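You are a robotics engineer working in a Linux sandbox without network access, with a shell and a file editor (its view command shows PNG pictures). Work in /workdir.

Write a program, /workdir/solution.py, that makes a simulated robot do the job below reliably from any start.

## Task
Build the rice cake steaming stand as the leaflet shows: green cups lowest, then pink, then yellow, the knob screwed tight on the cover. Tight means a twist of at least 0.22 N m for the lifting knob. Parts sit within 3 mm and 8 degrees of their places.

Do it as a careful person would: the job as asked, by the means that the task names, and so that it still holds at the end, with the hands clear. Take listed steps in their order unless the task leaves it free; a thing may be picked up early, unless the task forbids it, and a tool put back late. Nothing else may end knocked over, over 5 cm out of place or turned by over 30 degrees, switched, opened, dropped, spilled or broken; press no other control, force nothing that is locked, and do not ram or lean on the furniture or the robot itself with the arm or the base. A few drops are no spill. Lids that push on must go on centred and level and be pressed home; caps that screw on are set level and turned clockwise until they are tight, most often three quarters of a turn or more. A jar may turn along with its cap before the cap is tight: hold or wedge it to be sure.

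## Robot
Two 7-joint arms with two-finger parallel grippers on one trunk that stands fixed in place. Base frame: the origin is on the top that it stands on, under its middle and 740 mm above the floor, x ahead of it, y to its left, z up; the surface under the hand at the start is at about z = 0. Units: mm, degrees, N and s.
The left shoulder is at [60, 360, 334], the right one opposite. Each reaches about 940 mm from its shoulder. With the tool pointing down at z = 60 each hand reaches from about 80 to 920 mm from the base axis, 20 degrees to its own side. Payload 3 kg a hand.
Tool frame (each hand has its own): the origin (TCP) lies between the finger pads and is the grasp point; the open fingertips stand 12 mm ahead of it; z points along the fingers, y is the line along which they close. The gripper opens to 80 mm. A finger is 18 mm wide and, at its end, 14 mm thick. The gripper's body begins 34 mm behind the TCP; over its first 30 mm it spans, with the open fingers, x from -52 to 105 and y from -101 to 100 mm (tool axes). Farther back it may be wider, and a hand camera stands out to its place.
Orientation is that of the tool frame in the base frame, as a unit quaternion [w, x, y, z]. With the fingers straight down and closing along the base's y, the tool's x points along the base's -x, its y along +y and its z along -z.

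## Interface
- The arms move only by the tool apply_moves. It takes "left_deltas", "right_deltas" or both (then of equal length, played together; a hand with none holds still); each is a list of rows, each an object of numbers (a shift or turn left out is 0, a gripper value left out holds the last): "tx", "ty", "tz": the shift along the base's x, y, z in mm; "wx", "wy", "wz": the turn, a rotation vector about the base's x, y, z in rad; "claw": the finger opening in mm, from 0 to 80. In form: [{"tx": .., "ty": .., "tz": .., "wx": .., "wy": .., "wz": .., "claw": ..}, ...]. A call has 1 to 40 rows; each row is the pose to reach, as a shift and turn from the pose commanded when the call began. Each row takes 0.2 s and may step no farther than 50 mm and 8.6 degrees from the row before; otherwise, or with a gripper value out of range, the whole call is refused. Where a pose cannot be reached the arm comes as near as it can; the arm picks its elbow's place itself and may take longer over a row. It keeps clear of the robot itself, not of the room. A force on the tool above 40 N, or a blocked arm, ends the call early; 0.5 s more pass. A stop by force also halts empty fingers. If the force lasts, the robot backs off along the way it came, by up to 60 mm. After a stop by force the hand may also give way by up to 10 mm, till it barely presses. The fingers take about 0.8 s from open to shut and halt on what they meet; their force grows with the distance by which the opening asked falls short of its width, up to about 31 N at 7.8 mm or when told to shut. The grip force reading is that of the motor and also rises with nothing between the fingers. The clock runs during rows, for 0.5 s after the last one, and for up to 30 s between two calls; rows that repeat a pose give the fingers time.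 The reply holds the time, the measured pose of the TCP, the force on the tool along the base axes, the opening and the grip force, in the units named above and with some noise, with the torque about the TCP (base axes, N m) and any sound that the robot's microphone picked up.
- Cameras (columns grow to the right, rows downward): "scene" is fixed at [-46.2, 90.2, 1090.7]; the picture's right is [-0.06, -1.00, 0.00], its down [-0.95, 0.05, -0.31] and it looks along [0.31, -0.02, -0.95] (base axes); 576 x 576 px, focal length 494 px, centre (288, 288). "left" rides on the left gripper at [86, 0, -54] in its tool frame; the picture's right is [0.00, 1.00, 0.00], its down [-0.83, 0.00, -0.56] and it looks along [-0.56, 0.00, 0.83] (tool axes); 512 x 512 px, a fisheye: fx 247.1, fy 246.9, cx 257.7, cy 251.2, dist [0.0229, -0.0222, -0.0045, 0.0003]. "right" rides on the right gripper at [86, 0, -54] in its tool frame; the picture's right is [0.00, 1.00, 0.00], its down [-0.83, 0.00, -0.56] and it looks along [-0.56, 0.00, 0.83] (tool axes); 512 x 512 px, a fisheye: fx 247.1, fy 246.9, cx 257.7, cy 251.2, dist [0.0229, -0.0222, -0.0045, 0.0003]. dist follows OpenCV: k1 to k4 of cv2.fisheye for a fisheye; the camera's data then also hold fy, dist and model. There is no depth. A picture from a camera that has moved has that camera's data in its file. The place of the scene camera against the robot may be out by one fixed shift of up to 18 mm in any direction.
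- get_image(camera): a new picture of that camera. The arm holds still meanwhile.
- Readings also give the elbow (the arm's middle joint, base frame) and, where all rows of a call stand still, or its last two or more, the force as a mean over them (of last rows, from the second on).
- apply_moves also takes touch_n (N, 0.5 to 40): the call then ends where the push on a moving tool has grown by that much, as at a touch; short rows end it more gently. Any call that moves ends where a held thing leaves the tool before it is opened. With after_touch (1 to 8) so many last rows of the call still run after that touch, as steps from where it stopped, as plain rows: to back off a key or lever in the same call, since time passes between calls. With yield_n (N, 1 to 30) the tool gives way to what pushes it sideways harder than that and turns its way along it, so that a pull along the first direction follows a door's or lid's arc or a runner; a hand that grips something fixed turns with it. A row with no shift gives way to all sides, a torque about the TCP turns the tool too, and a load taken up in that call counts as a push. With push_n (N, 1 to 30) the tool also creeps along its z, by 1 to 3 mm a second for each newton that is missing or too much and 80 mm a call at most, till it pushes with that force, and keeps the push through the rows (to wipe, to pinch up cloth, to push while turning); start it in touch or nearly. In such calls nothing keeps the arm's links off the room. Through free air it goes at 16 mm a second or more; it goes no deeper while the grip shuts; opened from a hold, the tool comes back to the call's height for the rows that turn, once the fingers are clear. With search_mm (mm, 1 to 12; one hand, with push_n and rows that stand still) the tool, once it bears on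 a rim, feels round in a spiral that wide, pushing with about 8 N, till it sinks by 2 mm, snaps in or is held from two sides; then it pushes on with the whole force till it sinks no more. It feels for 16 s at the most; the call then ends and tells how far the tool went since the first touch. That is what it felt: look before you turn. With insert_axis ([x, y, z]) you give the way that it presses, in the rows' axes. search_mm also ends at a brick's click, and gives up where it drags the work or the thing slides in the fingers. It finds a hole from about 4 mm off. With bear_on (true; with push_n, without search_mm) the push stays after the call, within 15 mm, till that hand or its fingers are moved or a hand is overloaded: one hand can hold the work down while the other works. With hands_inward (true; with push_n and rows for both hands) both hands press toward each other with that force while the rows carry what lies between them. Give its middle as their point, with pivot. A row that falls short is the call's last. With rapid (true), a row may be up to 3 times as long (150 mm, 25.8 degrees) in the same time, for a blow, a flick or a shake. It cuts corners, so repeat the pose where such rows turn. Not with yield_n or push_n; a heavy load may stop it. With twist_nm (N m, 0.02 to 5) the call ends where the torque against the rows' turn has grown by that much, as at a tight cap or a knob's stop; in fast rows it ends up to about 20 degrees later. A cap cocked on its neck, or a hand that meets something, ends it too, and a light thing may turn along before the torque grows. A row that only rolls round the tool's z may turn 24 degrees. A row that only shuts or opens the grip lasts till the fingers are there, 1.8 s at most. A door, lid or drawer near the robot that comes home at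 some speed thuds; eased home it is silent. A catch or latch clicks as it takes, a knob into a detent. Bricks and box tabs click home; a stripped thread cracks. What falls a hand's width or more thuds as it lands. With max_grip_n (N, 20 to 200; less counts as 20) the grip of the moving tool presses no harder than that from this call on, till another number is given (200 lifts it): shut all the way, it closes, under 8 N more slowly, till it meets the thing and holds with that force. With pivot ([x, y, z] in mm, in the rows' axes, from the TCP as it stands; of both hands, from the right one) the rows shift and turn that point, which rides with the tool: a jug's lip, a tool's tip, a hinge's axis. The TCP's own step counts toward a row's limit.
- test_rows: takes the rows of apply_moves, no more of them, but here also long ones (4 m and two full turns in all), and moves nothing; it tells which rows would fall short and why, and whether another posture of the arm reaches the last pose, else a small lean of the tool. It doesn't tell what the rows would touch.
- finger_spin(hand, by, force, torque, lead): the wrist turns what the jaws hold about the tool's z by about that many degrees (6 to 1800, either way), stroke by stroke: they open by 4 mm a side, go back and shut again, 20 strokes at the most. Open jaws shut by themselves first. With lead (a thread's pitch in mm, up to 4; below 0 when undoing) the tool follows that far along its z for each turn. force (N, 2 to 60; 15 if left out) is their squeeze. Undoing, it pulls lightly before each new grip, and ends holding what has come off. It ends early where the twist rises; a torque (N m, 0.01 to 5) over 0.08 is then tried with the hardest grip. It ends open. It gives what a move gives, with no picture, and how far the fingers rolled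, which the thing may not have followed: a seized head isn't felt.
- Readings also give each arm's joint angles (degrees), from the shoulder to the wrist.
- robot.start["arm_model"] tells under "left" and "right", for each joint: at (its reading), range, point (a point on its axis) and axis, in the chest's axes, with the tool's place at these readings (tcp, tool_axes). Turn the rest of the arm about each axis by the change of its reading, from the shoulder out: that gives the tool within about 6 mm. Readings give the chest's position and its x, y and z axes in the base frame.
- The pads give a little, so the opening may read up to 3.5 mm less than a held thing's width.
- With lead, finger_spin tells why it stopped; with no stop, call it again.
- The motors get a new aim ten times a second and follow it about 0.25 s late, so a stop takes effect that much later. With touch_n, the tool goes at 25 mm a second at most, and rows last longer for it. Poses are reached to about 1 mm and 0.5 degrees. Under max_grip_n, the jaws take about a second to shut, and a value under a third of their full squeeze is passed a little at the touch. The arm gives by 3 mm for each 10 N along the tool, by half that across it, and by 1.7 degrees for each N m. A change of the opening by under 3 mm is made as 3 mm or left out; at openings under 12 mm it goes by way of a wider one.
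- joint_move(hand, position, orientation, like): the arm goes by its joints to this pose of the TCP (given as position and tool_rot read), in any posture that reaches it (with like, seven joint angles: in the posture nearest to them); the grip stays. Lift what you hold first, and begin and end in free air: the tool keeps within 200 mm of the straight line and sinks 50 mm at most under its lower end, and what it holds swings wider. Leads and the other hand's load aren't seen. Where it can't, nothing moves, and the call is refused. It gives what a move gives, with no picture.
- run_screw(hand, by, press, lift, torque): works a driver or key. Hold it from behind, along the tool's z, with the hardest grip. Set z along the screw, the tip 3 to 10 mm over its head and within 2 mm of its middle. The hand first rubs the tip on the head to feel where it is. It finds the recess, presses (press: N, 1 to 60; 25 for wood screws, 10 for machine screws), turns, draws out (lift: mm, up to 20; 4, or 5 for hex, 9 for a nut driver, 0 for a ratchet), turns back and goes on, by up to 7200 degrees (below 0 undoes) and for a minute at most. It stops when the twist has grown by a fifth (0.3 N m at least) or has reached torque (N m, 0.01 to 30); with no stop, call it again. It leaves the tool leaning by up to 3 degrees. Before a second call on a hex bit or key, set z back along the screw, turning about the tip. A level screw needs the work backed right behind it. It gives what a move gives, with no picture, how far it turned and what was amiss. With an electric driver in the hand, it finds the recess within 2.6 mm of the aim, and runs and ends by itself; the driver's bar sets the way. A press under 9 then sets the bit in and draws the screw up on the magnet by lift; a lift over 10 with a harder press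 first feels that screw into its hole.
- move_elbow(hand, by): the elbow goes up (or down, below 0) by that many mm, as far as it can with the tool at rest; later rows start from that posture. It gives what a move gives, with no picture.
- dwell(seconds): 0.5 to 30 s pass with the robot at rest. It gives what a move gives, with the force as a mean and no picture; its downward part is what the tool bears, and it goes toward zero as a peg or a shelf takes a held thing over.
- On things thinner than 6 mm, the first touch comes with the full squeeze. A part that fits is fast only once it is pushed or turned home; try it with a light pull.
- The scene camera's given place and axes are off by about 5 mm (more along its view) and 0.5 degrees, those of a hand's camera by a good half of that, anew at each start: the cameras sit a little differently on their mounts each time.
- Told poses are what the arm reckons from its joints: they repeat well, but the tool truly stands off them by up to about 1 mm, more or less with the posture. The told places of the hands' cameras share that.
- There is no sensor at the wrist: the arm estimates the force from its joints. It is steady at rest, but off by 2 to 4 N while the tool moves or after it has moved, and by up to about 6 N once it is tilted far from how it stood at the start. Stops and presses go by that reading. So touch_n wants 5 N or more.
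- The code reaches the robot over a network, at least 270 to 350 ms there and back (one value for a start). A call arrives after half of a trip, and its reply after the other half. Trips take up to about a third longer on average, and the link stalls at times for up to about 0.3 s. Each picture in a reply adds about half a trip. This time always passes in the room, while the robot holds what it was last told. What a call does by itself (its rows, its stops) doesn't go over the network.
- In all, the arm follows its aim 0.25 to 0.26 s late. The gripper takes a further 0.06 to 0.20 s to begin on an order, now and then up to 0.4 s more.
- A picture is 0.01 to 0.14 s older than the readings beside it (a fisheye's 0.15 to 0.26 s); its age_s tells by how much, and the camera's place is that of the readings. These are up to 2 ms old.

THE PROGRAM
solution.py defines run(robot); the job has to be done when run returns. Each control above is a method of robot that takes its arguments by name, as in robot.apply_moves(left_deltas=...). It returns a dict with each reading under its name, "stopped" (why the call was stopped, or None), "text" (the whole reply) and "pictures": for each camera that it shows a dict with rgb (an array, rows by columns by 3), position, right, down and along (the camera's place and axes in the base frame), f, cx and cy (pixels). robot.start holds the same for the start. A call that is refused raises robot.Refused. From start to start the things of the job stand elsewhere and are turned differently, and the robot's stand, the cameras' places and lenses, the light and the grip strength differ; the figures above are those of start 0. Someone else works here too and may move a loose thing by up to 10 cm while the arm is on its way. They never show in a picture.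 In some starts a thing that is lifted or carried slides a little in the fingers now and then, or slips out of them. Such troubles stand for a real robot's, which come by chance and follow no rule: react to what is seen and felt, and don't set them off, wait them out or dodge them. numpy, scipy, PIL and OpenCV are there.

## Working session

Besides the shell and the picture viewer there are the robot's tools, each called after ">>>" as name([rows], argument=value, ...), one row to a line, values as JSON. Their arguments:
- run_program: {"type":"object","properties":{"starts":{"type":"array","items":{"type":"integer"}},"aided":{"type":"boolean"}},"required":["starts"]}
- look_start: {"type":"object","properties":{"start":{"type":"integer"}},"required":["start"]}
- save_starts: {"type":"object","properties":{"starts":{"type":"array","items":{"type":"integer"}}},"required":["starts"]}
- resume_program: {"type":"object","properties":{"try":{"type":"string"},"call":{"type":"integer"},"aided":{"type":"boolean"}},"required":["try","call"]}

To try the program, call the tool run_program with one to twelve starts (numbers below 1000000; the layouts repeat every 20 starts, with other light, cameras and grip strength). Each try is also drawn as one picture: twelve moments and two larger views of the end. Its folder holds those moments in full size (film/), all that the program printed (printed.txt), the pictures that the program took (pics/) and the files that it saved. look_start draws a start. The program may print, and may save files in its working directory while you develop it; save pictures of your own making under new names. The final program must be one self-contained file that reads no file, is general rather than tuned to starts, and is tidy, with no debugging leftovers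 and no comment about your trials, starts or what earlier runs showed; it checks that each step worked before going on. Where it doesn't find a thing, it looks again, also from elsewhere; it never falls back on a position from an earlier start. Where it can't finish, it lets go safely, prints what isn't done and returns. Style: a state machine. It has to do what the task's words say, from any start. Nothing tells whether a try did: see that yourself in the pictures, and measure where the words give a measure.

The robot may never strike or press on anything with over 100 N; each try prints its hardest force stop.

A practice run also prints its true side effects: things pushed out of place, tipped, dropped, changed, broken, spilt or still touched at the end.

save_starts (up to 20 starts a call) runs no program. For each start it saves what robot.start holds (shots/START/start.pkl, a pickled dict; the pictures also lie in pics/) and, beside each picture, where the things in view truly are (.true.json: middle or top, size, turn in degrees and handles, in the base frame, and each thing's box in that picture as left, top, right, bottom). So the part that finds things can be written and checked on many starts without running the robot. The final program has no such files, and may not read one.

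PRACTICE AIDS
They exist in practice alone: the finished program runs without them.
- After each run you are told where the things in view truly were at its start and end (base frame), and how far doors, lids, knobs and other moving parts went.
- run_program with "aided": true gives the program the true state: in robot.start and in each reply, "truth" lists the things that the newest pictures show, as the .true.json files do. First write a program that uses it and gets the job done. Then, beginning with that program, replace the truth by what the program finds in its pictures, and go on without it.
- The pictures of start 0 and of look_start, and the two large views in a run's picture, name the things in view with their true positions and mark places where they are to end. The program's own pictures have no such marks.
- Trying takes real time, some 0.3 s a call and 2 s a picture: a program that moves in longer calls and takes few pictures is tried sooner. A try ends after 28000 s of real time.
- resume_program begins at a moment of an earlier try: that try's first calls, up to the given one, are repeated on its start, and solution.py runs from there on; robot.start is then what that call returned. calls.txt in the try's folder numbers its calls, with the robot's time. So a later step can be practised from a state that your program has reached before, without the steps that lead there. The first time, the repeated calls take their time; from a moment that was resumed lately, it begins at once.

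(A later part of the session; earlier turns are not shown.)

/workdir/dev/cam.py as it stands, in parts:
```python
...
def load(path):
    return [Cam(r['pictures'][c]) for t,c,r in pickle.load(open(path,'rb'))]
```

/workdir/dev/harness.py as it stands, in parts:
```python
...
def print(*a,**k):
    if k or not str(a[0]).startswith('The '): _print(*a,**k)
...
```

View /tmp/tier_views.png

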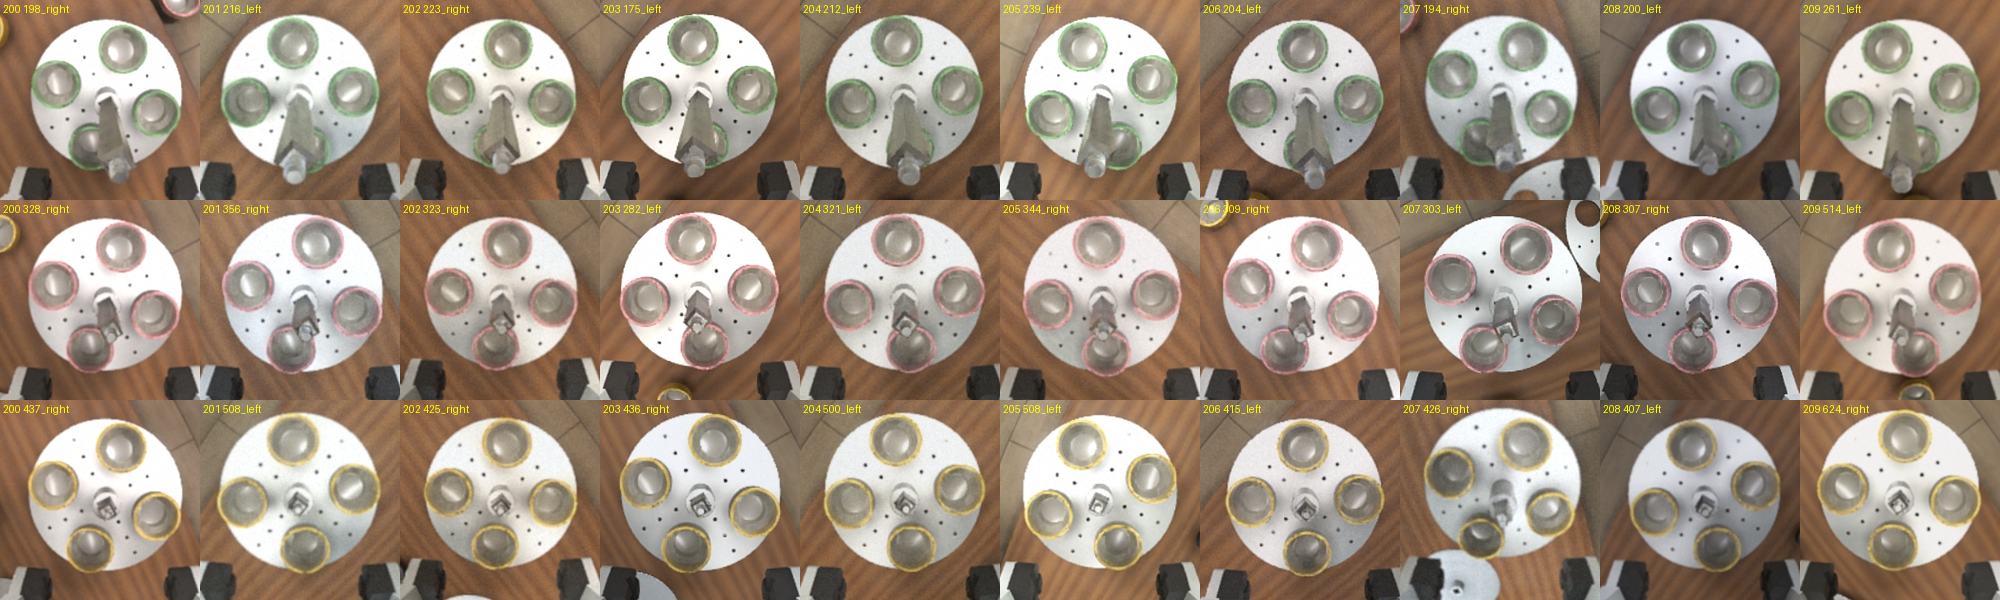

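```bash
mkdir -p /tmp/w; cat > /tmp/w/probe.py <<'E'
def run(robot):
    s = robot.start
    print(s['clock'], s.get('stopped'), s['left_position'], s['left_wrist_force'], s['right_position'], s['right_wrist_force'])
E
cp /tmp/w/probe.py /workdir/solution.py; cd /workdir/runs/050_start209; awk '{printf "%s%s%.1f ", $1,substr($4,1,1),$2-p; p=$2} END{print ""}' calls.txt | fold -w 2000
```

```text
1a2.1 2a1.9 3j2.4 4j1.4 5j1.9 6j2.6 7g0.4 8j2.6 9j1.8 10g0.5 11j2.6 12j2.6 13g0.4 14j2.5 15g0.4 16j1.8 17g0.4 18j2.3 19g0.4 20j2.1 21j2.0 22g0.4 23j3.4 24j2.3 25j2.6 26j2.5 27g0.4 28j2.7 29j2.1 30g0.3 31j2.5 32g0.3 33j1.8 34g0.4 35j2.2 36g0.4 37j2.6 38j2.9 39g0.4 40j2.9 41g0.4 42j3.5 43j2.7 44g0.4 45j2.4 46g0.4 47a11.8 48j3.4 49j1.5 50g0.4 51a3.5 52a1.9 53a2.0 54j1.8 55g0.4 56a1.8 57a1.1 58a1.5 59a2.0 60a3.1 61a1.5 62a1.5 63g0.5 64j4.6 65j4.2 66j2.0 67g0.4 68j2.7 69j2.4 70j2.4 71j2.4 72g0.4 73j8.2 74j2.3 75j2.3 76j2.6 77g0.3 78j2.6 79g0.3 80j7.3 81a1.5 82j3.2 83j2.9 84j2.8 85g0.4 86a3.5 87a1.7 88a1.4 89j2.4 90j2.1 91j2.1 92j2.1 93j1.3 94g0.4 95a1.3 96a1.6 97a1.3 98a1.2 99g0.5 100j3.6 101j2.7 102j2.6 103j2.5 104a1.3 105j2.5 106j2.4 107j2.5 108g0.4 109a4.1 110a2.0 111a1.5 112j2.7 113j2.2 114g0.4 115a2.1 116a1.7 117a1.2 118a1.2 119g0.4 120j7.0 121j2.3 122j2.3 123a1.1 124j3.3 125j3.3 126g0.4 127a3.4 128a1.9 129a1.2 130j3.2 131j2.1 132g0.4 133a4.2 134a1.3 135a1.3 136j3.5 137j1.3 138g0.3 139j2.2 140j2.1 141g0.5 142a3.9 143j2.5 144j2.6 145j2.5 146g0.4 147a3.5 148a1.9 149a1.2 150j2.8 151j2.3 152j1.8 153j1.8 154j1.5 155g0.4 156a1.4 157a1.8 158a1.3 159a1.3 160g0.4 161a3.0 162j2.6 163j2.0 164j2.6 165j1.7 166j1.1 167g0.4 168a4.3 169a1.7 170a1.5 171j2.3 172j1.8 173j1.9 174j1.8 175g0.3 176a3.4 177a1.3 178a1.3 179j2.8 180g0.3 181j2.3 182j2.1 183g0.4 184a3.8 185j2.5 186j2.5 187j2.5 188g0.4 189a3.6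 190a1.9 191a1.3 192j1.7 193g0.3 194a1.6 195a1.9 196a1.3 197a1.1 198g0.4 199j2.2 200j2.5 201j2.4 202j1.3 203g0.3 204j5.2 205j2.3 206j2.3 207j1.6 208a1.2 209g0.4 210a3.2 211a1.8 212a1.4 213a1.9 214a1.5 215a1.7 216a1.3 217j3.0 218j2.2 219j1.7 220g0.3 221a2.4 222j1.9 223j2.5 224g0.4 225a3.5 226a1.5 227a1.4 228j3.0 229g0.4 230a2.8 231a1.1 232a1.5 233a2.0 234a3.1 235a1.3 236a1.5 237g0.4 238a2.9 239j2.4 240g0.3 241a3.5 242a2.2 243a1.2 244j2.4 245j1.7 246j1.5 247g0.4 248a1.3 249a1.9 250a1.3 251a1.4 252g0.5 253j3.3 254j2.2 255j3.0 256a1.2 257j2.5 258j2.3 259j2.3 260j2.5 261g0.3 262a3.7 263a1.8 264
a1.5 265j1.8 266j1.8 267g0.4 268a1.4 269a1.8 270a1.3 271a1.3 272g0.4 273j4.3 274j2.2 275j2.3 276j3.4 277j3.0 278j1.6 279g0.4 280j3.0 281j2.6 282j2.4 283j2.5 284j2.4 285j1.6 286g0.4 287a5.9 288j1.9 289j2.5 290j2.4 291j2.4 292g0.4 293a3.7 294a2.0 295a1.4 296j2.8 297a1.5 298j2.4 299j2.9 300g0.5 301j3.0 302g0.4 303j2.4 304j2.9 305g0.4 306j2.4 307g0.3 308j3.8 309j2.1 310g0.3 311j8.0 312j1.8 313j2.9 314j3.1 315j2.9 316g0.4 317j3.1 318j3.3 319j2.4 320j2.6 321j1.3 322g0.4 323j6.7 324j2.7 325j2.5 326j2.4 327g0.4 328j3.1 329j2.0 330g0.5 331j8.8 332a1.5 333j3.7 334j3.0 335j2.5 336g0.4 337a3.5 338a2.0 339a1.4 340j3.5 341j2.0 342j2.0 343g0.4 344a4.2 345a1.4 346a1.3 347j2.7 348g0.4 349j2.1 350g0.4 351j3.3 352j3.3 353g0.5 354j3.5 355g0.4 356j3.8 357j1.2 358g0.4 359j7.8 360j3.4 361j2.0 362j2.9 363j2.1 364g0.5 365j2.8 366j2.5 367j2.6 368j2.4 369j2.6 370j1.4 371g0.4 372j6.6 373j2.1 374j2.2 375j1.8 376g0.4 377j2.3 378j2.1 379g0.3 380j8.7 381a1.1 382j2.5 383j2.2 384j2.1 385g0.4 386a3.7 387a1.9 388a1.4 389j2.3 390j2.1 391j2.1 392g0.4 393a1.5 394a1.6 395a1.3 396a1.0 397g0.4 398j3.7 399j3.4 400j2.5 401j2.7 402a1.0 403j3.4 404j2.1 405g0.4 406a4.5 407a1.8 408a1.5 409j2.3 410j1.9 411j2.1 412g0.4 413a3.7 414a1.5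 415a1.4 416j2.3 417j2.0 418g0.3 419j2.2 420j2.2 421g0.5 422j4.1 423g0.3 424j2.8 425g0.4 426j3.9 427j3.4 428g0.4 429j3.1 430g0.4 431j3.1 432j2.4 433g0.4 434j6.8 435j2.8 436j2.5 437g0.3 438j2.4 439j2.0 440g0.4 441a3.2 442j2.2 443g0.4 444a3.6 445a2.1 446a1.3 447j2.1 448j2.1 449j2.0 450j2.1 451g0.3 452a1.6 453a1.7 454a1.2 455a1.2 456g0.4 457j2.6 458j2.8 459g0.4 460j3.9 461j3.1 462a1.3 463j3.9 464j3.3 465j1.3 466g0.3 467a3.5 468a1.4 469a1.3 470j3.4 471j2.2 472j2.2 473g0.4 474a1.9 475a1.0 476a1.5 477a2.2 478a3.1 479a1.7 480a1.5 481g0.3 482j3.9 483j2.3 484j2.3 485a1.1 486j3.1 487j2.2 488j3.1 489g0.3 490a3.5 491a2.0 492a1.4 493j2.8 494j2.1 495j1.9 496g0.3 497a2.1 498a2.0 499a1.3 500a1.3 501g0.3 502a2.0 503j1.9 504j2.0 505j2.0 506g0.4 507a3.4 508a1.8 509a1.4 510j2.3 511j2.1 512j1.2 513g0.4 514
a1.4 515a1.6 516a1.3 517a1.1 518g0.4 519a2.3 520j1.5 521j2.7 522j2.7 523g0.4 524a3.4 525a1.8 526a1.4 527j2.7 528j1.9 529j1.6 530j1.8 531j1.8 532g0.4 533a1.5 534a1.8 535a1.3 536a1.5 537g0.3 538j4.2 539j2.5 540j2.6 541a1.2 542j2.1 543j1.9 544g0.4 545a3.5 546a1.8 547a1.4 548j2.3 549j2.0 550j2.0 551j1.9 552j2.0 553j2.0 554j1.9 555g0.4 556a1.5 557a1.6 558a1.3 559a1.0 560g0.4 561j2.6 562j2.4 563j2.4 564j1.7 565g0.4 566j4.4 567a1.3 568j3.6 569g0.4 570a4.1 571a2.1 572a1.5 573j2.1 574g0.5 575j2.3 576j1.8 577j1.1 578g0.3 579a2.0 580a1.1 581a1.4 582a2.3 583a2.2 584a1.4 585a1.5 586g0.4 587j3.4 588j3.5 589g0.4 590j4.0 591j2.6 592j2.6 593j2.4 594g0.3 595a4.8 596j2.0 597g0.4 598a3.4 599a2.0 600a1.2 601j2.1 602j1.8 603j1.8 604g0.4 605a1.7 606a5.1 607a1.0 608a1.1 609a2.5 610a8.9 611a2.3 612a2.3 613a1.1 614a1.0 615g0.4 616j1.9 617a1.0 618g0.4 619a1.7 620a3.2 621a1.5 622a2.0 623a5.2 624a2.3 625a1.6 626a3.1 627a1.1 628a2.1 629a5.1 630a2.4 631a1.8 632a3.2 633a1.1 634a1.9 635a8.7 636a2.3 637a1.8 638a3.2 639a1.2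 640a2.2 641a6.4 642a2.3 643a1.7 644a3.1 645a1.2 646a1.5 647a5.1 648a2.3 649a1.7 650a3.1 651a1.1 652a1.5 653a5.2 654a2.3 655a1.7 656a3.1 657a1.1 658a2.0 659a6.7 660a2.3 661a1.9 662a3.1 663a1.1 664a1.5 665a8.5 666a2.2 667a1.7 668a3.0 669a1.1 670a1.5 671a1.3 672a2.2 673a1.7 674a1.3 675a1.2 676j2.1 677g0.4 678j2.9 679j2.7 
```

>>> resume_program(try="050_start209", call=604)

```text
start 209: the program ran to its end; ended at 1210 s after 0 calls; force stops 1, the hardest at 40 N; side effects: ss knob is still touched; picture: runs/051_start209/film.png
truly, at the start (base frame, mm): steaming tier middle [233.0, 343.0, 36.0], turned 70.0 degrees; green cake cup middle [396.0, -493.0, 15.0], turned -50.0 degrees; green cake cup middle [199.0, -189.0, 19.0], turned -112.0 degrees; green cake cup middle [462.0, -307.0, 29.0], turned 127.0 degrees; green cake cup middle [223.0, -433.0, 29.0], turned -25.0 degrees; steaming tier middle [457.0, 287.0, 36.0], turned -90.0 degrees; pink cake cup middle [485.0, -163.0, 29.0], turned 57.0 degrees; pink cake cup middle [196.0, -265.0, 19.0], turned -6.0 degrees; pink cake cup middle [370.0, -419.0, 29.0], turned -90.0 degrees; pink cake cup middle [383.0, -252.0, 29.0], turned -20.0 degrees; steaming tier middle [295.0, 118.0, 36.0], turned -90.0 degrees; yellow cake cup middle [304.0, -277.0, 29.0], turned 159.0 degrees; yellow cake cup middle [487.0, -462.0, 29.0], turned 167.0 degrees; yellow cake cup middle [387.0, -154.0, 29.0], turned -99.0 degrees; yellow cake cup middle [385.0, -329.0, 29.0], turned 57.0 degrees; drip cover middle [551.0, 69.0, 23.0], turned -30.0 degrees
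truly, at the end (base frame, mm): steaming tier middle [305.0, -50.0, 146.0], turned 90.0 degrees; green cake cup middle [340.0, -82.0, 42.0], turned -14.0 degrees; green cake cup middle [271.0, -85.0, 42.0], turned -58.0 degrees; steaming tier middle [305.0, -50.0, 102.0], turned -90.0 degrees; pink cake cup middle [270.0, -84.0, 86.0], turned 46.0 degrees; pink cake cup middle [340.0, -84.0, 86.0], turned -105.0 degrees; steaming tier middle [305.0, -50.0, 58.0], turned -89.0 degrees; yellow cake cup middle [340.0, -84.0, 130.0], turned 64.0 degrees; yellow cake cup middle [338.0, -16.0, 130.0], turned 81.0 degrees; yellow cake cup middle [271.0, -85.0, 130.0], turned 166.0 degrees; yellow cake cup middle [270.0, -15.0, 130.0], turned 102.0 degrees; drip cover middle [305.0, -51.0, 179.0], turned -89.0 degrees; lifting knob middle [364.0, 20.0, 227.0], turned 78.0 degrees; stand foot middle [305.0, -50.0, 106.0], turned -90.0 degrees; steaming board middle [375.0, -50.0, 7.0], turned -90.0 degrees; glazed planter middle [620.0, 700.0, 85.0], turned -90.0 degrees
1210.1 None [366.4, 616.6, 358.7] [0.6, -0.2, 0.9] [363.7, 20.2, 233.9] [1.6, 0.4, -0.2]
```

```bash
cp /workdir/dev/solution_v050.py /workdir/solution.py; cmp /workdir/runs/050_start209/solution.py /workdir/solution.py && echo restored
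```

```text
restored
```

```bash
cp /tmp/w/probe.py /workdir/solution.py
```

```text
(no output)
```

>>> resume_program(try="050_start209", call=296)

```text
start 209: the program ran to its end; ended at 584 s after 0 calls; force stops 0; side effects: none; picture: runs/052_start209/film.png
truly, at the start (base frame, mm): steaming tier middle [233.0, 343.0, 36.0], turned 70.0 degrees; green cake cup middle [396.0, -493.0, 15.0], turned -50.0 degrees; green cake cup middle [199.0, -189.0, 19.0], turned -112.0 degrees; green cake cup middle [462.0, -307.0, 29.0], turned 127.0 degrees; green cake cup middle [223.0, -433.0, 29.0], turned -25.0 degrees; steaming tier middle [457.0, 287.0, 36.0], turned -90.0 degrees; pink cake cup middle [485.0, -163.0, 29.0], turned 57.0 degrees; pink cake cup middle [196.0, -265.0, 19.0], turned -6.0 degrees; pink cake cup middle [370.0, -419.0, 29.0], turned -90.0 degrees; pink cake cup middle [383.0, -252.0, 29.0], turned -20.0 degrees; steaming tier middle [295.0, 118.0, 36.0], turned -90.0 degrees; yellow cake cup middle [304.0, -277.0, 29.0], turned 159.0 degrees; yellow cake cup middle [487.0, -462.0, 29.0], turned 167.0 degrees; yellow cake cup middle [387.0, -154.0, 29.0], turned -99.0 degrees; yellow cake cup middle [385.0, -329.0, 29.0], turned 57.0 degrees; drip cover middle [551.0, 69.0, 23.0], turned -30.0 degrees
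truly, at the end (base frame, mm): steaming tier middle [233.0, 343.0, 36.0], turned 70.0 degrees; green cake cup middle [340.0, -82.0, 42.0], turned -14.0 degrees; green cake cup middle [271.0, -85.0, 42.0], turned -58.0 degrees; steaming tier middle [305.0, -50.0, 102.0], turned -90.0 degrees; pink cake cup middle [270.0, -84.0, 86.0], turned 46.0 degrees; pink cake cup middle [196.0, -265.0, 19.0], turned -6.0 degrees; pink cake cup middle [460.0, -363.0, 29.0], turned -76.0 degrees; pink cake cup middle [340.0, -85.0, 86.0], turned -105.0 degrees; steaming tier middle [305.0, -50.0, 58.0], turned -89.0 degrees; yellow cake cup middle [304.0, -277.0, 29.0], turned 159.0 degrees; yellow cake cup middle [487.0, -462.0, 29.0], turned 167.0 degrees; yellow cake cup middle [387.0, -154.0, 29.0], turned -99.0 degrees; yellow cake cup middle [385.0, -329.0, 29.0], turned 57.0 degrees; drip cover middle [551.0, 69.0, 23.0], turned -30.0 degrees; lifting knob middle [508.0, -67.0, 28.0], turned 104.0 degrees; steaming stand leaflet middle [649.0, -322.0, 133.0], turned -90.0 degrees
584.0 stopped (left hand): the held thing left the tool; the commanded pose is now the measured one [392.4, -360.8, 225.8] [-1.0, -0.2, 3.2] [289.8, -687.4, 359.6] [0.2, 0.9, 0.1]
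```

```bash
cp /workdir/dev/solution_v050.py /workdir/solution.py; cmp /workdir/runs/050_start209/solution.py /workdir/solution.py && echo restored
```

```text
restored
```

```bash
cp /tmp/w/probe.py /workdir/solution.py
```

```text
(no output)
```

>>> resume_program(try="050_start209", call=344)

```text
start 209: the program ran to its end; ended at 701 s after 0 calls; force stops 0; side effects: ss pink2 is still touched; picture: runs/053_start209/film.png
truly, at the start (base frame, mm): steaming tier middle [233.0, 343.0, 36.0], turned 70.0 degrees; green cake cup middle [396.0, -493.0, 15.0], turned -50.0 degrees; green cake cup middle [199.0, -189.0, 19.0], turned -112.0 degrees; green cake cup middle [462.0, -307.0, 29.0], turned 127.0 degrees; green cake cup middle [223.0, -433.0, 29.0], turned -25.0 degrees; steaming tier middle [457.0, 287.0, 36.0], turned -90.0 degrees; pink cake cup middle [485.0, -163.0, 29.0], turned 57.0 degrees; pink cake cup middle [196.0, -265.0, 19.0], turned -6.0 degrees; pink cake cup middle [370.0, -419.0, 29.0], turned -90.0 degrees; pink cake cup middle [383.0, -252.0, 29.0], turned -20.0 degrees; steaming tier middle [295.0, 118.0, 36.0], turned -90.0 degrees; yellow cake cup middle [304.0, -277.0, 29.0], turned 159.0 degrees; yellow cake cup middle [487.0, -462.0, 29.0], turned 167.0 degrees; yellow cake cup middle [387.0, -154.0, 29.0], turned -99.0 degrees; yellow cake cup middle [385.0, -329.0, 29.0], turned 57.0 degrees; drip cover middle [551.0, 69.0, 23.0], turned -30.0 degrees
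truly, at the end (base frame, mm): green cake cup middle [340.0, -82.0, 42.0], turned -14.0 degrees; steaming tier middle [305.0, -50.0, 102.0], turned -90.0 degrees; pink cake cup middle [196.0, -265.0, 19.0], turned -6.0 degrees; pink cake cup middle [444.0, 217.0, 39.0], turned -119.0 degrees; pink cake cup middle [340.0, -85.0, 86.0], turned -105.0 degrees; steaming tier middle [305.0, -50.0, 58.0], turned -89.0 degrees; yellow cake cup middle [304.0, -277.0, 29.0], turned 159.0 degrees; yellow cake cup middle [487.0, -462.0, 29.0], turned 167.0 degrees; yellow cake cup middle [387.0, -154.0, 29.0], turned -99.0 degrees; yellow cake cup middle [385.0, -329.0, 29.0], turned 57.0 degrees; drip cover middle [551.0, 69.0, 23.0], turned -30.0 degrees; lifting knob middle [508.0, -67.0, 28.0], turned 104.0 degrees; steaming board middle [375.0, -50.0, 7.0], turned -90.0 degrees; stand foot middle [305.0, -50.0, 106.0], turned -90.0 degrees; snake plant middle [610.0, -790.0, 250.0], turned -60.0 degrees
700.7 None [446.2, 213.9, 39.6] [-0.5, 0.8, 0.8] [290.2, -687.3, 359.0] [0.3, 0.7, 0.6]
```

```bash
cp /workdir/dev/solution_v050.py /workdir/solution.py; cmp /workdir/runs/050_start209/solution.py /workdir/solution.py && echo restored
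```

```text
restored
```

```bash
cp /tmp/w/probe.py /workdir/solution.py
```

```text
(no output)
```

>>> resume_program(try="050_start209", call=413)

```text
start 209: the program ran to its end; ended at 854 s after 0 calls; force stops 1, the hardest at 40 N; side effects: ss pink1 is still touched; picture: runs/054_start209/film.png
truly, at the start (base frame, mm): steaming tier middle [233.0, 343.0, 36.0], turned 70.0 degrees; green cake cup middle [396.0, -493.0, 15.0], turned -50.0 degrees; green cake cup middle [199.0, -189.0, 19.0], turned -112.0 degrees; green cake cup middle [462.0, -307.0, 29.0], turned 127.0 degrees; green cake cup middle [223.0, -433.0, 29.0], turned -25.0 degrees; steaming tier middle [457.0, 287.0, 36.0], turned -90.0 degrees; pink cake cup middle [485.0, -163.0, 29.0], turned 57.0 degrees; pink cake cup middle [196.0, -265.0, 19.0], turned -6.0 degrees; pink cake cup middle [370.0, -419.0, 29.0], turned -90.0 degrees; pink cake cup middle [383.0, -252.0, 29.0], turned -20.0 degrees; steaming tier middle [295.0, 118.0, 36.0], turned -90.0 degrees; yellow cake cup middle [304.0, -277.0, 29.0], turned 159.0 degrees; yellow cake cup middle [487.0, -462.0, 29.0], turned 167.0 degrees; yellow cake cup middle [387.0, -154.0, 29.0], turned -99.0 degrees; yellow cake cup middle [385.0, -329.0, 29.0], turned 57.0 degrees; drip cover middle [551.0, 69.0, 23.0], turned -30.0 degrees
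truly, at the end (base frame, mm): steaming tier middle [233.0, 343.0, 36.0], turned 70.0 degrees; green cake cup middle [340.0, -82.0, 42.0], turned -14.0 degrees; green cake cup middle [270.0, -16.0, 42.0], turned 70.0 degrees; steaming tier middle [305.0, -50.0, 102.0], turned -90.0 degrees; pink cake cup middle [271.0, -15.0, 86.0], turned -103.0 degrees; pink cake cup middle [340.0, -84.0, 86.0], turned -105.0 degrees; steaming tier middle [305.0, -50.0, 58.0], turned -89.0 degrees; yellow cake cup middle [304.0, -277.0, 29.0], turned 159.0 degrees; yellow cake cup middle [487.0, -462.0, 29.0], turned 167.0 degrees; yellow cake cup middle [387.0, -154.0, 29.0], turned -99.0 degrees; yellow cake cup middle [385.0, -329.0, 29.0], turned 57.0 degrees; drip cover middle [551.0, 69.0, 23.0], turned -30.0 degrees; lifting knob middle [508.0, -67.0, 28.0], turned 104.0 degrees; steaming board middle [375.0, -50.0, 7.0], turned -90.0 degrees; stand foot middle [305.0, -50.0, 106.0], turned -90.0 degrees; snake plant middle [610.0, -790.0, 250.0], turned -60.0 degrees
854.3 None [440.8, 214.1, 47.4] [-3.0, -0.4, 0.0] [289.3, -687.1, 358.8] [0.8, 2.5, -0.1]
```

```bash
cp /workdir/dev/solution_v050.py /workdir/solution.py; cmp /workdir/runs/050_start209/solution.py /workdir/solution.py && echo restored
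```

```text
restored
```

```bash
cp /tmp/w/probe.py /workdir/solution.py
```

```text
(no output)
```

>>> resume_program(try="050_start209", call=406)

```text
start 209: the program ran to its end; ended at 838 s after 0 calls; force stops 1, the hardest at 40 N; side effects: none; picture: runs/055_start209/film.png
truly, at the start (base frame, mm): steaming tier middle [233.0, 343.0, 36.0], turned 70.0 degrees; green cake cup middle [396.0, -493.0, 15.0], turned -50.0 degrees; green cake cup middle [199.0, -189.0, 19.0], turned -112.0 degrees; green cake cup middle [462.0, -307.0, 29.0], turned 127.0 degrees; green cake cup middle [223.0, -433.0, 29.0], turned -25.0 degrees; steaming tier middle [457.0, 287.0, 36.0], turned -90.0 degrees; pink cake cup middle [485.0, -163.0, 29.0], turned 57.0 degrees; pink cake cup middle [196.0, -265.0, 19.0], turned -6.0 degrees; pink cake cup middle [370.0, -419.0, 29.0], turned -90.0 degrees; pink cake cup middle [383.0, -252.0, 29.0], turned -20.0 degrees; steaming tier middle [295.0, 118.0, 36.0], turned -90.0 degrees; yellow cake cup middle [304.0, -277.0, 29.0], turned 159.0 degrees; yellow cake cup middle [487.0, -462.0, 29.0], turned 167.0 degrees; yellow cake cup middle [387.0, -154.0, 29.0], turned -99.0 degrees; yellow cake cup middle [385.0, -329.0, 29.0], turned 57.0 degrees; drip cover middle [551.0, 69.0, 23.0], turned -30.0 degrees
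truly, at the end (base frame, mm): steaming tier middle [233.0, 343.0, 36.0], turned 70.0 degrees; green cake cup middle [270.0, -16.0, 42.0], turned 70.0 degrees; pink cake cup middle [196.0, -265.0, 19.0], turned -6.0 degrees; pink cake cup middle [271.0, -15.0, 86.0], turned -103.0 degrees; steaming tier middle [305.0, -50.0, 58.0], turned -89.0 degrees; yellow cake cup middle [304.0, -277.0, 29.0], turned 159.0 degrees; yellow cake cup middle [487.0, -462.0, 29.0], turned 167.0 degrees; yellow cake cup middle [385.0, -329.0, 29.0], turned 57.0 degrees; steaming board middle [375.0, -50.0, 7.0], turned -90.0 degrees; snake plant middle [610.0, -790.0, 250.0], turned -60.0 degrees
838.3 None [194.9, -260.4, 29.2] [-3.6, -1.1, 1.5] [289.3, -687.1, 358.8] [0.4, 2.4, 0.2]
```

```bash
cp /workdir/dev/solution_v050.py /workdir/solution.py; cmp /workdir/runs/050_start209/solution.py /workdir/solution.py && echo restored
```

```text
restored
```

```bash
cp /tmp/w/probe.py /workdir/solution.py
```

```text
(no output)
```

>>> resume_program(try="050_start209", call=387)

```text
start 209: the program ran to its end; ended at 799 s after 0 calls; force stops 1, the hardest at 40 N; side effects: ss pink2 is still touched; picture: runs/056_start209/film.png
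truly, at the start (base frame, mm): steaming tier middle [233.0, 343.0, 36.0], turned 70.0 degrees; green cake cup middle [396.0, -493.0, 15.0], turned -50.0 degrees; green cake cup middle [199.0, -189.0, 19.0], turned -112.0 degrees; green cake cup middle [462.0, -307.0, 29.0], turned 127.0 degrees; green cake cup middle [223.0, -433.0, 29.0], turned -25.0 degrees; steaming tier middle [457.0, 287.0, 36.0], turned -90.0 degrees; pink cake cup middle [485.0, -163.0, 29.0], turned 57.0 degrees; pink cake cup middle [196.0, -265.0, 19.0], turned -6.0 degrees; pink cake cup middle [370.0, -419.0, 29.0], turned -90.0 degrees; pink cake cup middle [383.0, -252.0, 29.0], turned -20.0 degrees; steaming tier middle [295.0, 118.0, 36.0], turned -90.0 degrees; yellow cake cup middle [304.0, -277.0, 29.0], turned 159.0 degrees; yellow cake cup middle [487.0, -462.0, 29.0], turned 167.0 degrees; yellow cake cup middle [387.0, -154.0, 29.0], turned -99.0 degrees; yellow cake cup middle [385.0, -329.0, 29.0], turned 57.0 degrees; drip cover middle [551.0, 69.0, 23.0], turned -30.0 degrees
truly, at the end (base frame, mm): steaming tier middle [233.0, 343.0, 36.0], turned 70.0 degrees; green cake cup middle [340.0, -82.0, 42.0], turned -14.0 degrees; green cake cup middle [339.0, -15.0, 42.0], turned -112.0 degrees; green cake cup middle [270.0, -16.0, 42.0], turned 70.0 degrees; steaming tier middle [305.0, -50.0, 102.0], turned -90.0 degrees; pink cake cup middle [270.0, -84.0, 86.0], turned 46.0 degrees; pink cake cup middle [196.0, -265.0, 19.0], turned -6.0 degrees; pink cake cup middle [448.0, 197.0, 33.0], turned 118.0 degrees; pink cake cup middle [340.0, -85.0, 86.0], turned -105.0 degrees; steaming tier middle [305.0, -50.0, 58.0], turned -89.0 degrees; yellow cake cup middle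 [304.0, -277.0, 29.0], turned 159.0 degrees; yellow cake cup middle [487.0, -462.0, 29.0], turned 167.0 degrees; yellow cake cup middle [387.0, -154.0, 29.0], turned -99.0 degrees; yellow cake cup middle [385.0, -329.0, 29.0], turned 57.0 degrees; drip cover middle [551.0, 69.0, 23.0], turned -30.0 degrees; lifting knob middle [508.0, -67.0, 28.0], turned 104.0 degrees
799.2 None [365.7, 616.9, 359.0] [-0.9, -0.7, 0.5] [439.9, 203.7, 40.3] [0.0, -0.3, 0.2]
```

```bash
cp /workdir/dev/solution_v050.py /workdir/solution.py; cmp /workdir/runs/050_start209/solution.py /workdir/solution.py && echo restored
```

```text
restored
```

```bash
cp /tmp/w/probe.py /workdir/solution.py
```

```text
(no output)
```

>>> resume_program(try="050_start209", call=345)

```text
start 209: the program ran to its end; ended at 702 s after 0 calls; force stops 1, the hardest at 40 N; side effects: ss pink2 is still touched; picture: runs/057_start209/film.png
truly, at the start (base frame, mm): steaming tier middle [233.0, 343.0, 36.0], turned 70.0 degrees; green cake cup middle [396.0, -493.0, 15.0], turned -50.0 degrees; green cake cup middle [199.0, -189.0, 19.0], turned -112.0 degrees; green cake cup middle [462.0, -307.0, 29.0], turned 127.0 degrees; green cake cup middle [223.0, -433.0, 29.0], turned -25.0 degrees; steaming tier middle [457.0, 287.0, 36.0], turned -90.0 degrees; pink cake cup middle [485.0, -163.0, 29.0], turned 57.0 degrees; pink cake cup middle [196.0, -265.0, 19.0], turned -6.0 degrees; pink cake cup middle [370.0, -419.0, 29.0], turned -90.0 degrees; pink cake cup middle [383.0, -252.0, 29.0], turned -20.0 degrees; steaming tier middle [295.0, 118.0, 36.0], turned -90.0 degrees; yellow cake cup middle [304.0, -277.0, 29.0], turned 159.0 degrees; yellow cake cup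 middle [487.0, -462.0, 29.0], turned 167.0 degrees; yellow cake cup middle [387.0, -154.0, 29.0], turned -99.0 degrees; yellow cake cup middle [385.0, -329.0, 29.0], turned 57.0 degrees; drip cover middle [551.0, 69.0, 23.0], turned -30.0 degrees
truly, at the end (base frame, mm): steaming tier middle [233.0, 343.0, 36.0], turned 70.0 degrees; green cake cup middle [340.0, -82.0, 42.0], turned -14.0 degrees; green cake cup middle [270.0, -16.0, 42.0], turned 70.0 degrees; steaming tier middle [305.0, -50.0, 102.0], turned -90.0 degrees; pink cake cup middle [196.0, -265.0, 19.0], turned -6.0 degrees; pink cake cup middle [458.0, 200.0, 34.0], turned 149.0 degrees; pink cake cup middle [340.0, -85.0, 86.0], turned -105.0 degrees; steaming tier middle [305.0, -50.0, 58.0], turned -89.0 degrees; yellow cake cup middle [304.0, -277.0, 29.0], turned 159.0 degrees; yellow cake cup middle [487.0, -462.0, 29.0], turned 167.0 degrees; yellow cake cup middle [387.0, -154.0, 29.0], turned -99.0 degrees; yellow cake cup middle [385.0, -329.0, 29.0], turned 57.0 degrees; drip cover middle [551.0, 69.0, 23.0], turned -30.0 degrees; lifting knob middle [508.0, -67.0, 28.0], turned 104.0 degrees; steaming board middle [375.0, -50.0, 7.0], turned -90.0 degrees; stand foot middle [305.0, -50.0, 106.0], turned -90.0 degrees
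702.1 stopped in row 1 (left hand): the force on the tool passed its limit at 40 N (the readings are from after the stop); the commanded pose is now the measured one [446.6, 214.3, 39.6] [-1.0, 0.6, 1.8] [290.5, -687.2, 359.0] [0.3, 0.7, 0.6]
```

```bash
cp /workdir/dev/solution_v050.py /workdir/solution.py; cmp /workdir/runs/050_start209/solution.py /workdir/solution.py && echo restored; cd /workdir/runs/050_start209/pics; python3 - <<'E'
import glob,json,numpy as np
for f in sorted(glob.glob('*.json'),key=lambda f:int(f.split('_')[0])):
    n=int(f.split('_')[0])
    if 355<n<425 and 'true' not in f:
        j=json.load(open(f)); print(f,j['position'],j['along'],j['right'])
E
```

```text
restored
357_right.json [287.0, -74.9, 297.3] [0.0965, 0.1275, -0.9871] [-0.7866, 0.6175, 0.0029]
364_left.json [155.4, -260.5, 183.4] [0.2433, -0.0182, -0.9698] [0.0833, 0.9966, 0.0022]
370_left.json [195.9, -305.2, 182.4] [0.0003, 0.2431, -0.97] [-1.0, -0.0046, -0.0015]
375_right.json [416.9, -300.7, 181.5] [0.2514, -0.3637, -0.897] [0.8212, 0.5705, -0.0012]
379_right.json [415.8, -423.5, 181.3] [0.2551, 0.3572, -0.8985] [-0.8155, 0.5787, -0.0014]
385_left.json [409.0, -274.5, 97.2] [0.4506, -0.7775, -0.4387] [0.8658, 0.5005, 0.0021]
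392_left.json [439.9, 226.2, 199.7] [-0.1367, 0.236, -0.962] [0.8657, 0.5005, -0.0001]
398_left.json [358.5, 400.3, 397.9] [0.4073, -0.0529, -0.9118] [0.1288, 0.9916, 0.0]
400_left.json [341.8, 101.4, 397.7] [0.4085, -0.0368, -0.912] [0.0874, 0.9962, -0.0011]
403_right.json [368.8, -195.4, 398.0] [0.4068, -0.051, -0.9121] [0.1243, 0.9922, 0.0]
405_right.json [361.5, -541.3, 397.5] [0.3909, 0.1287, -0.9114] [-0.3075, 0.9516, 0.0024]
408_right.json [286.3, -74.8, 298.1] [0.099, 0.1253, -0.9872] [-0.7849, 0.6198, 0.0001]
415_left.json [155.0, -259.6, 183.8] [0.2463, -0.0192, -0.969] [0.0826, 0.9966, 0.0012]
422_left.json [195.8, -305.0, 183.6] [-0.0019, 0.2463, -0.9692] [-1.0, -0.0068, 0.0002]
```

```bash
cmp /workdir/runs/050_start209/solution.py /workdir/solution.py && echo unchanged
```

```text
unchanged
```

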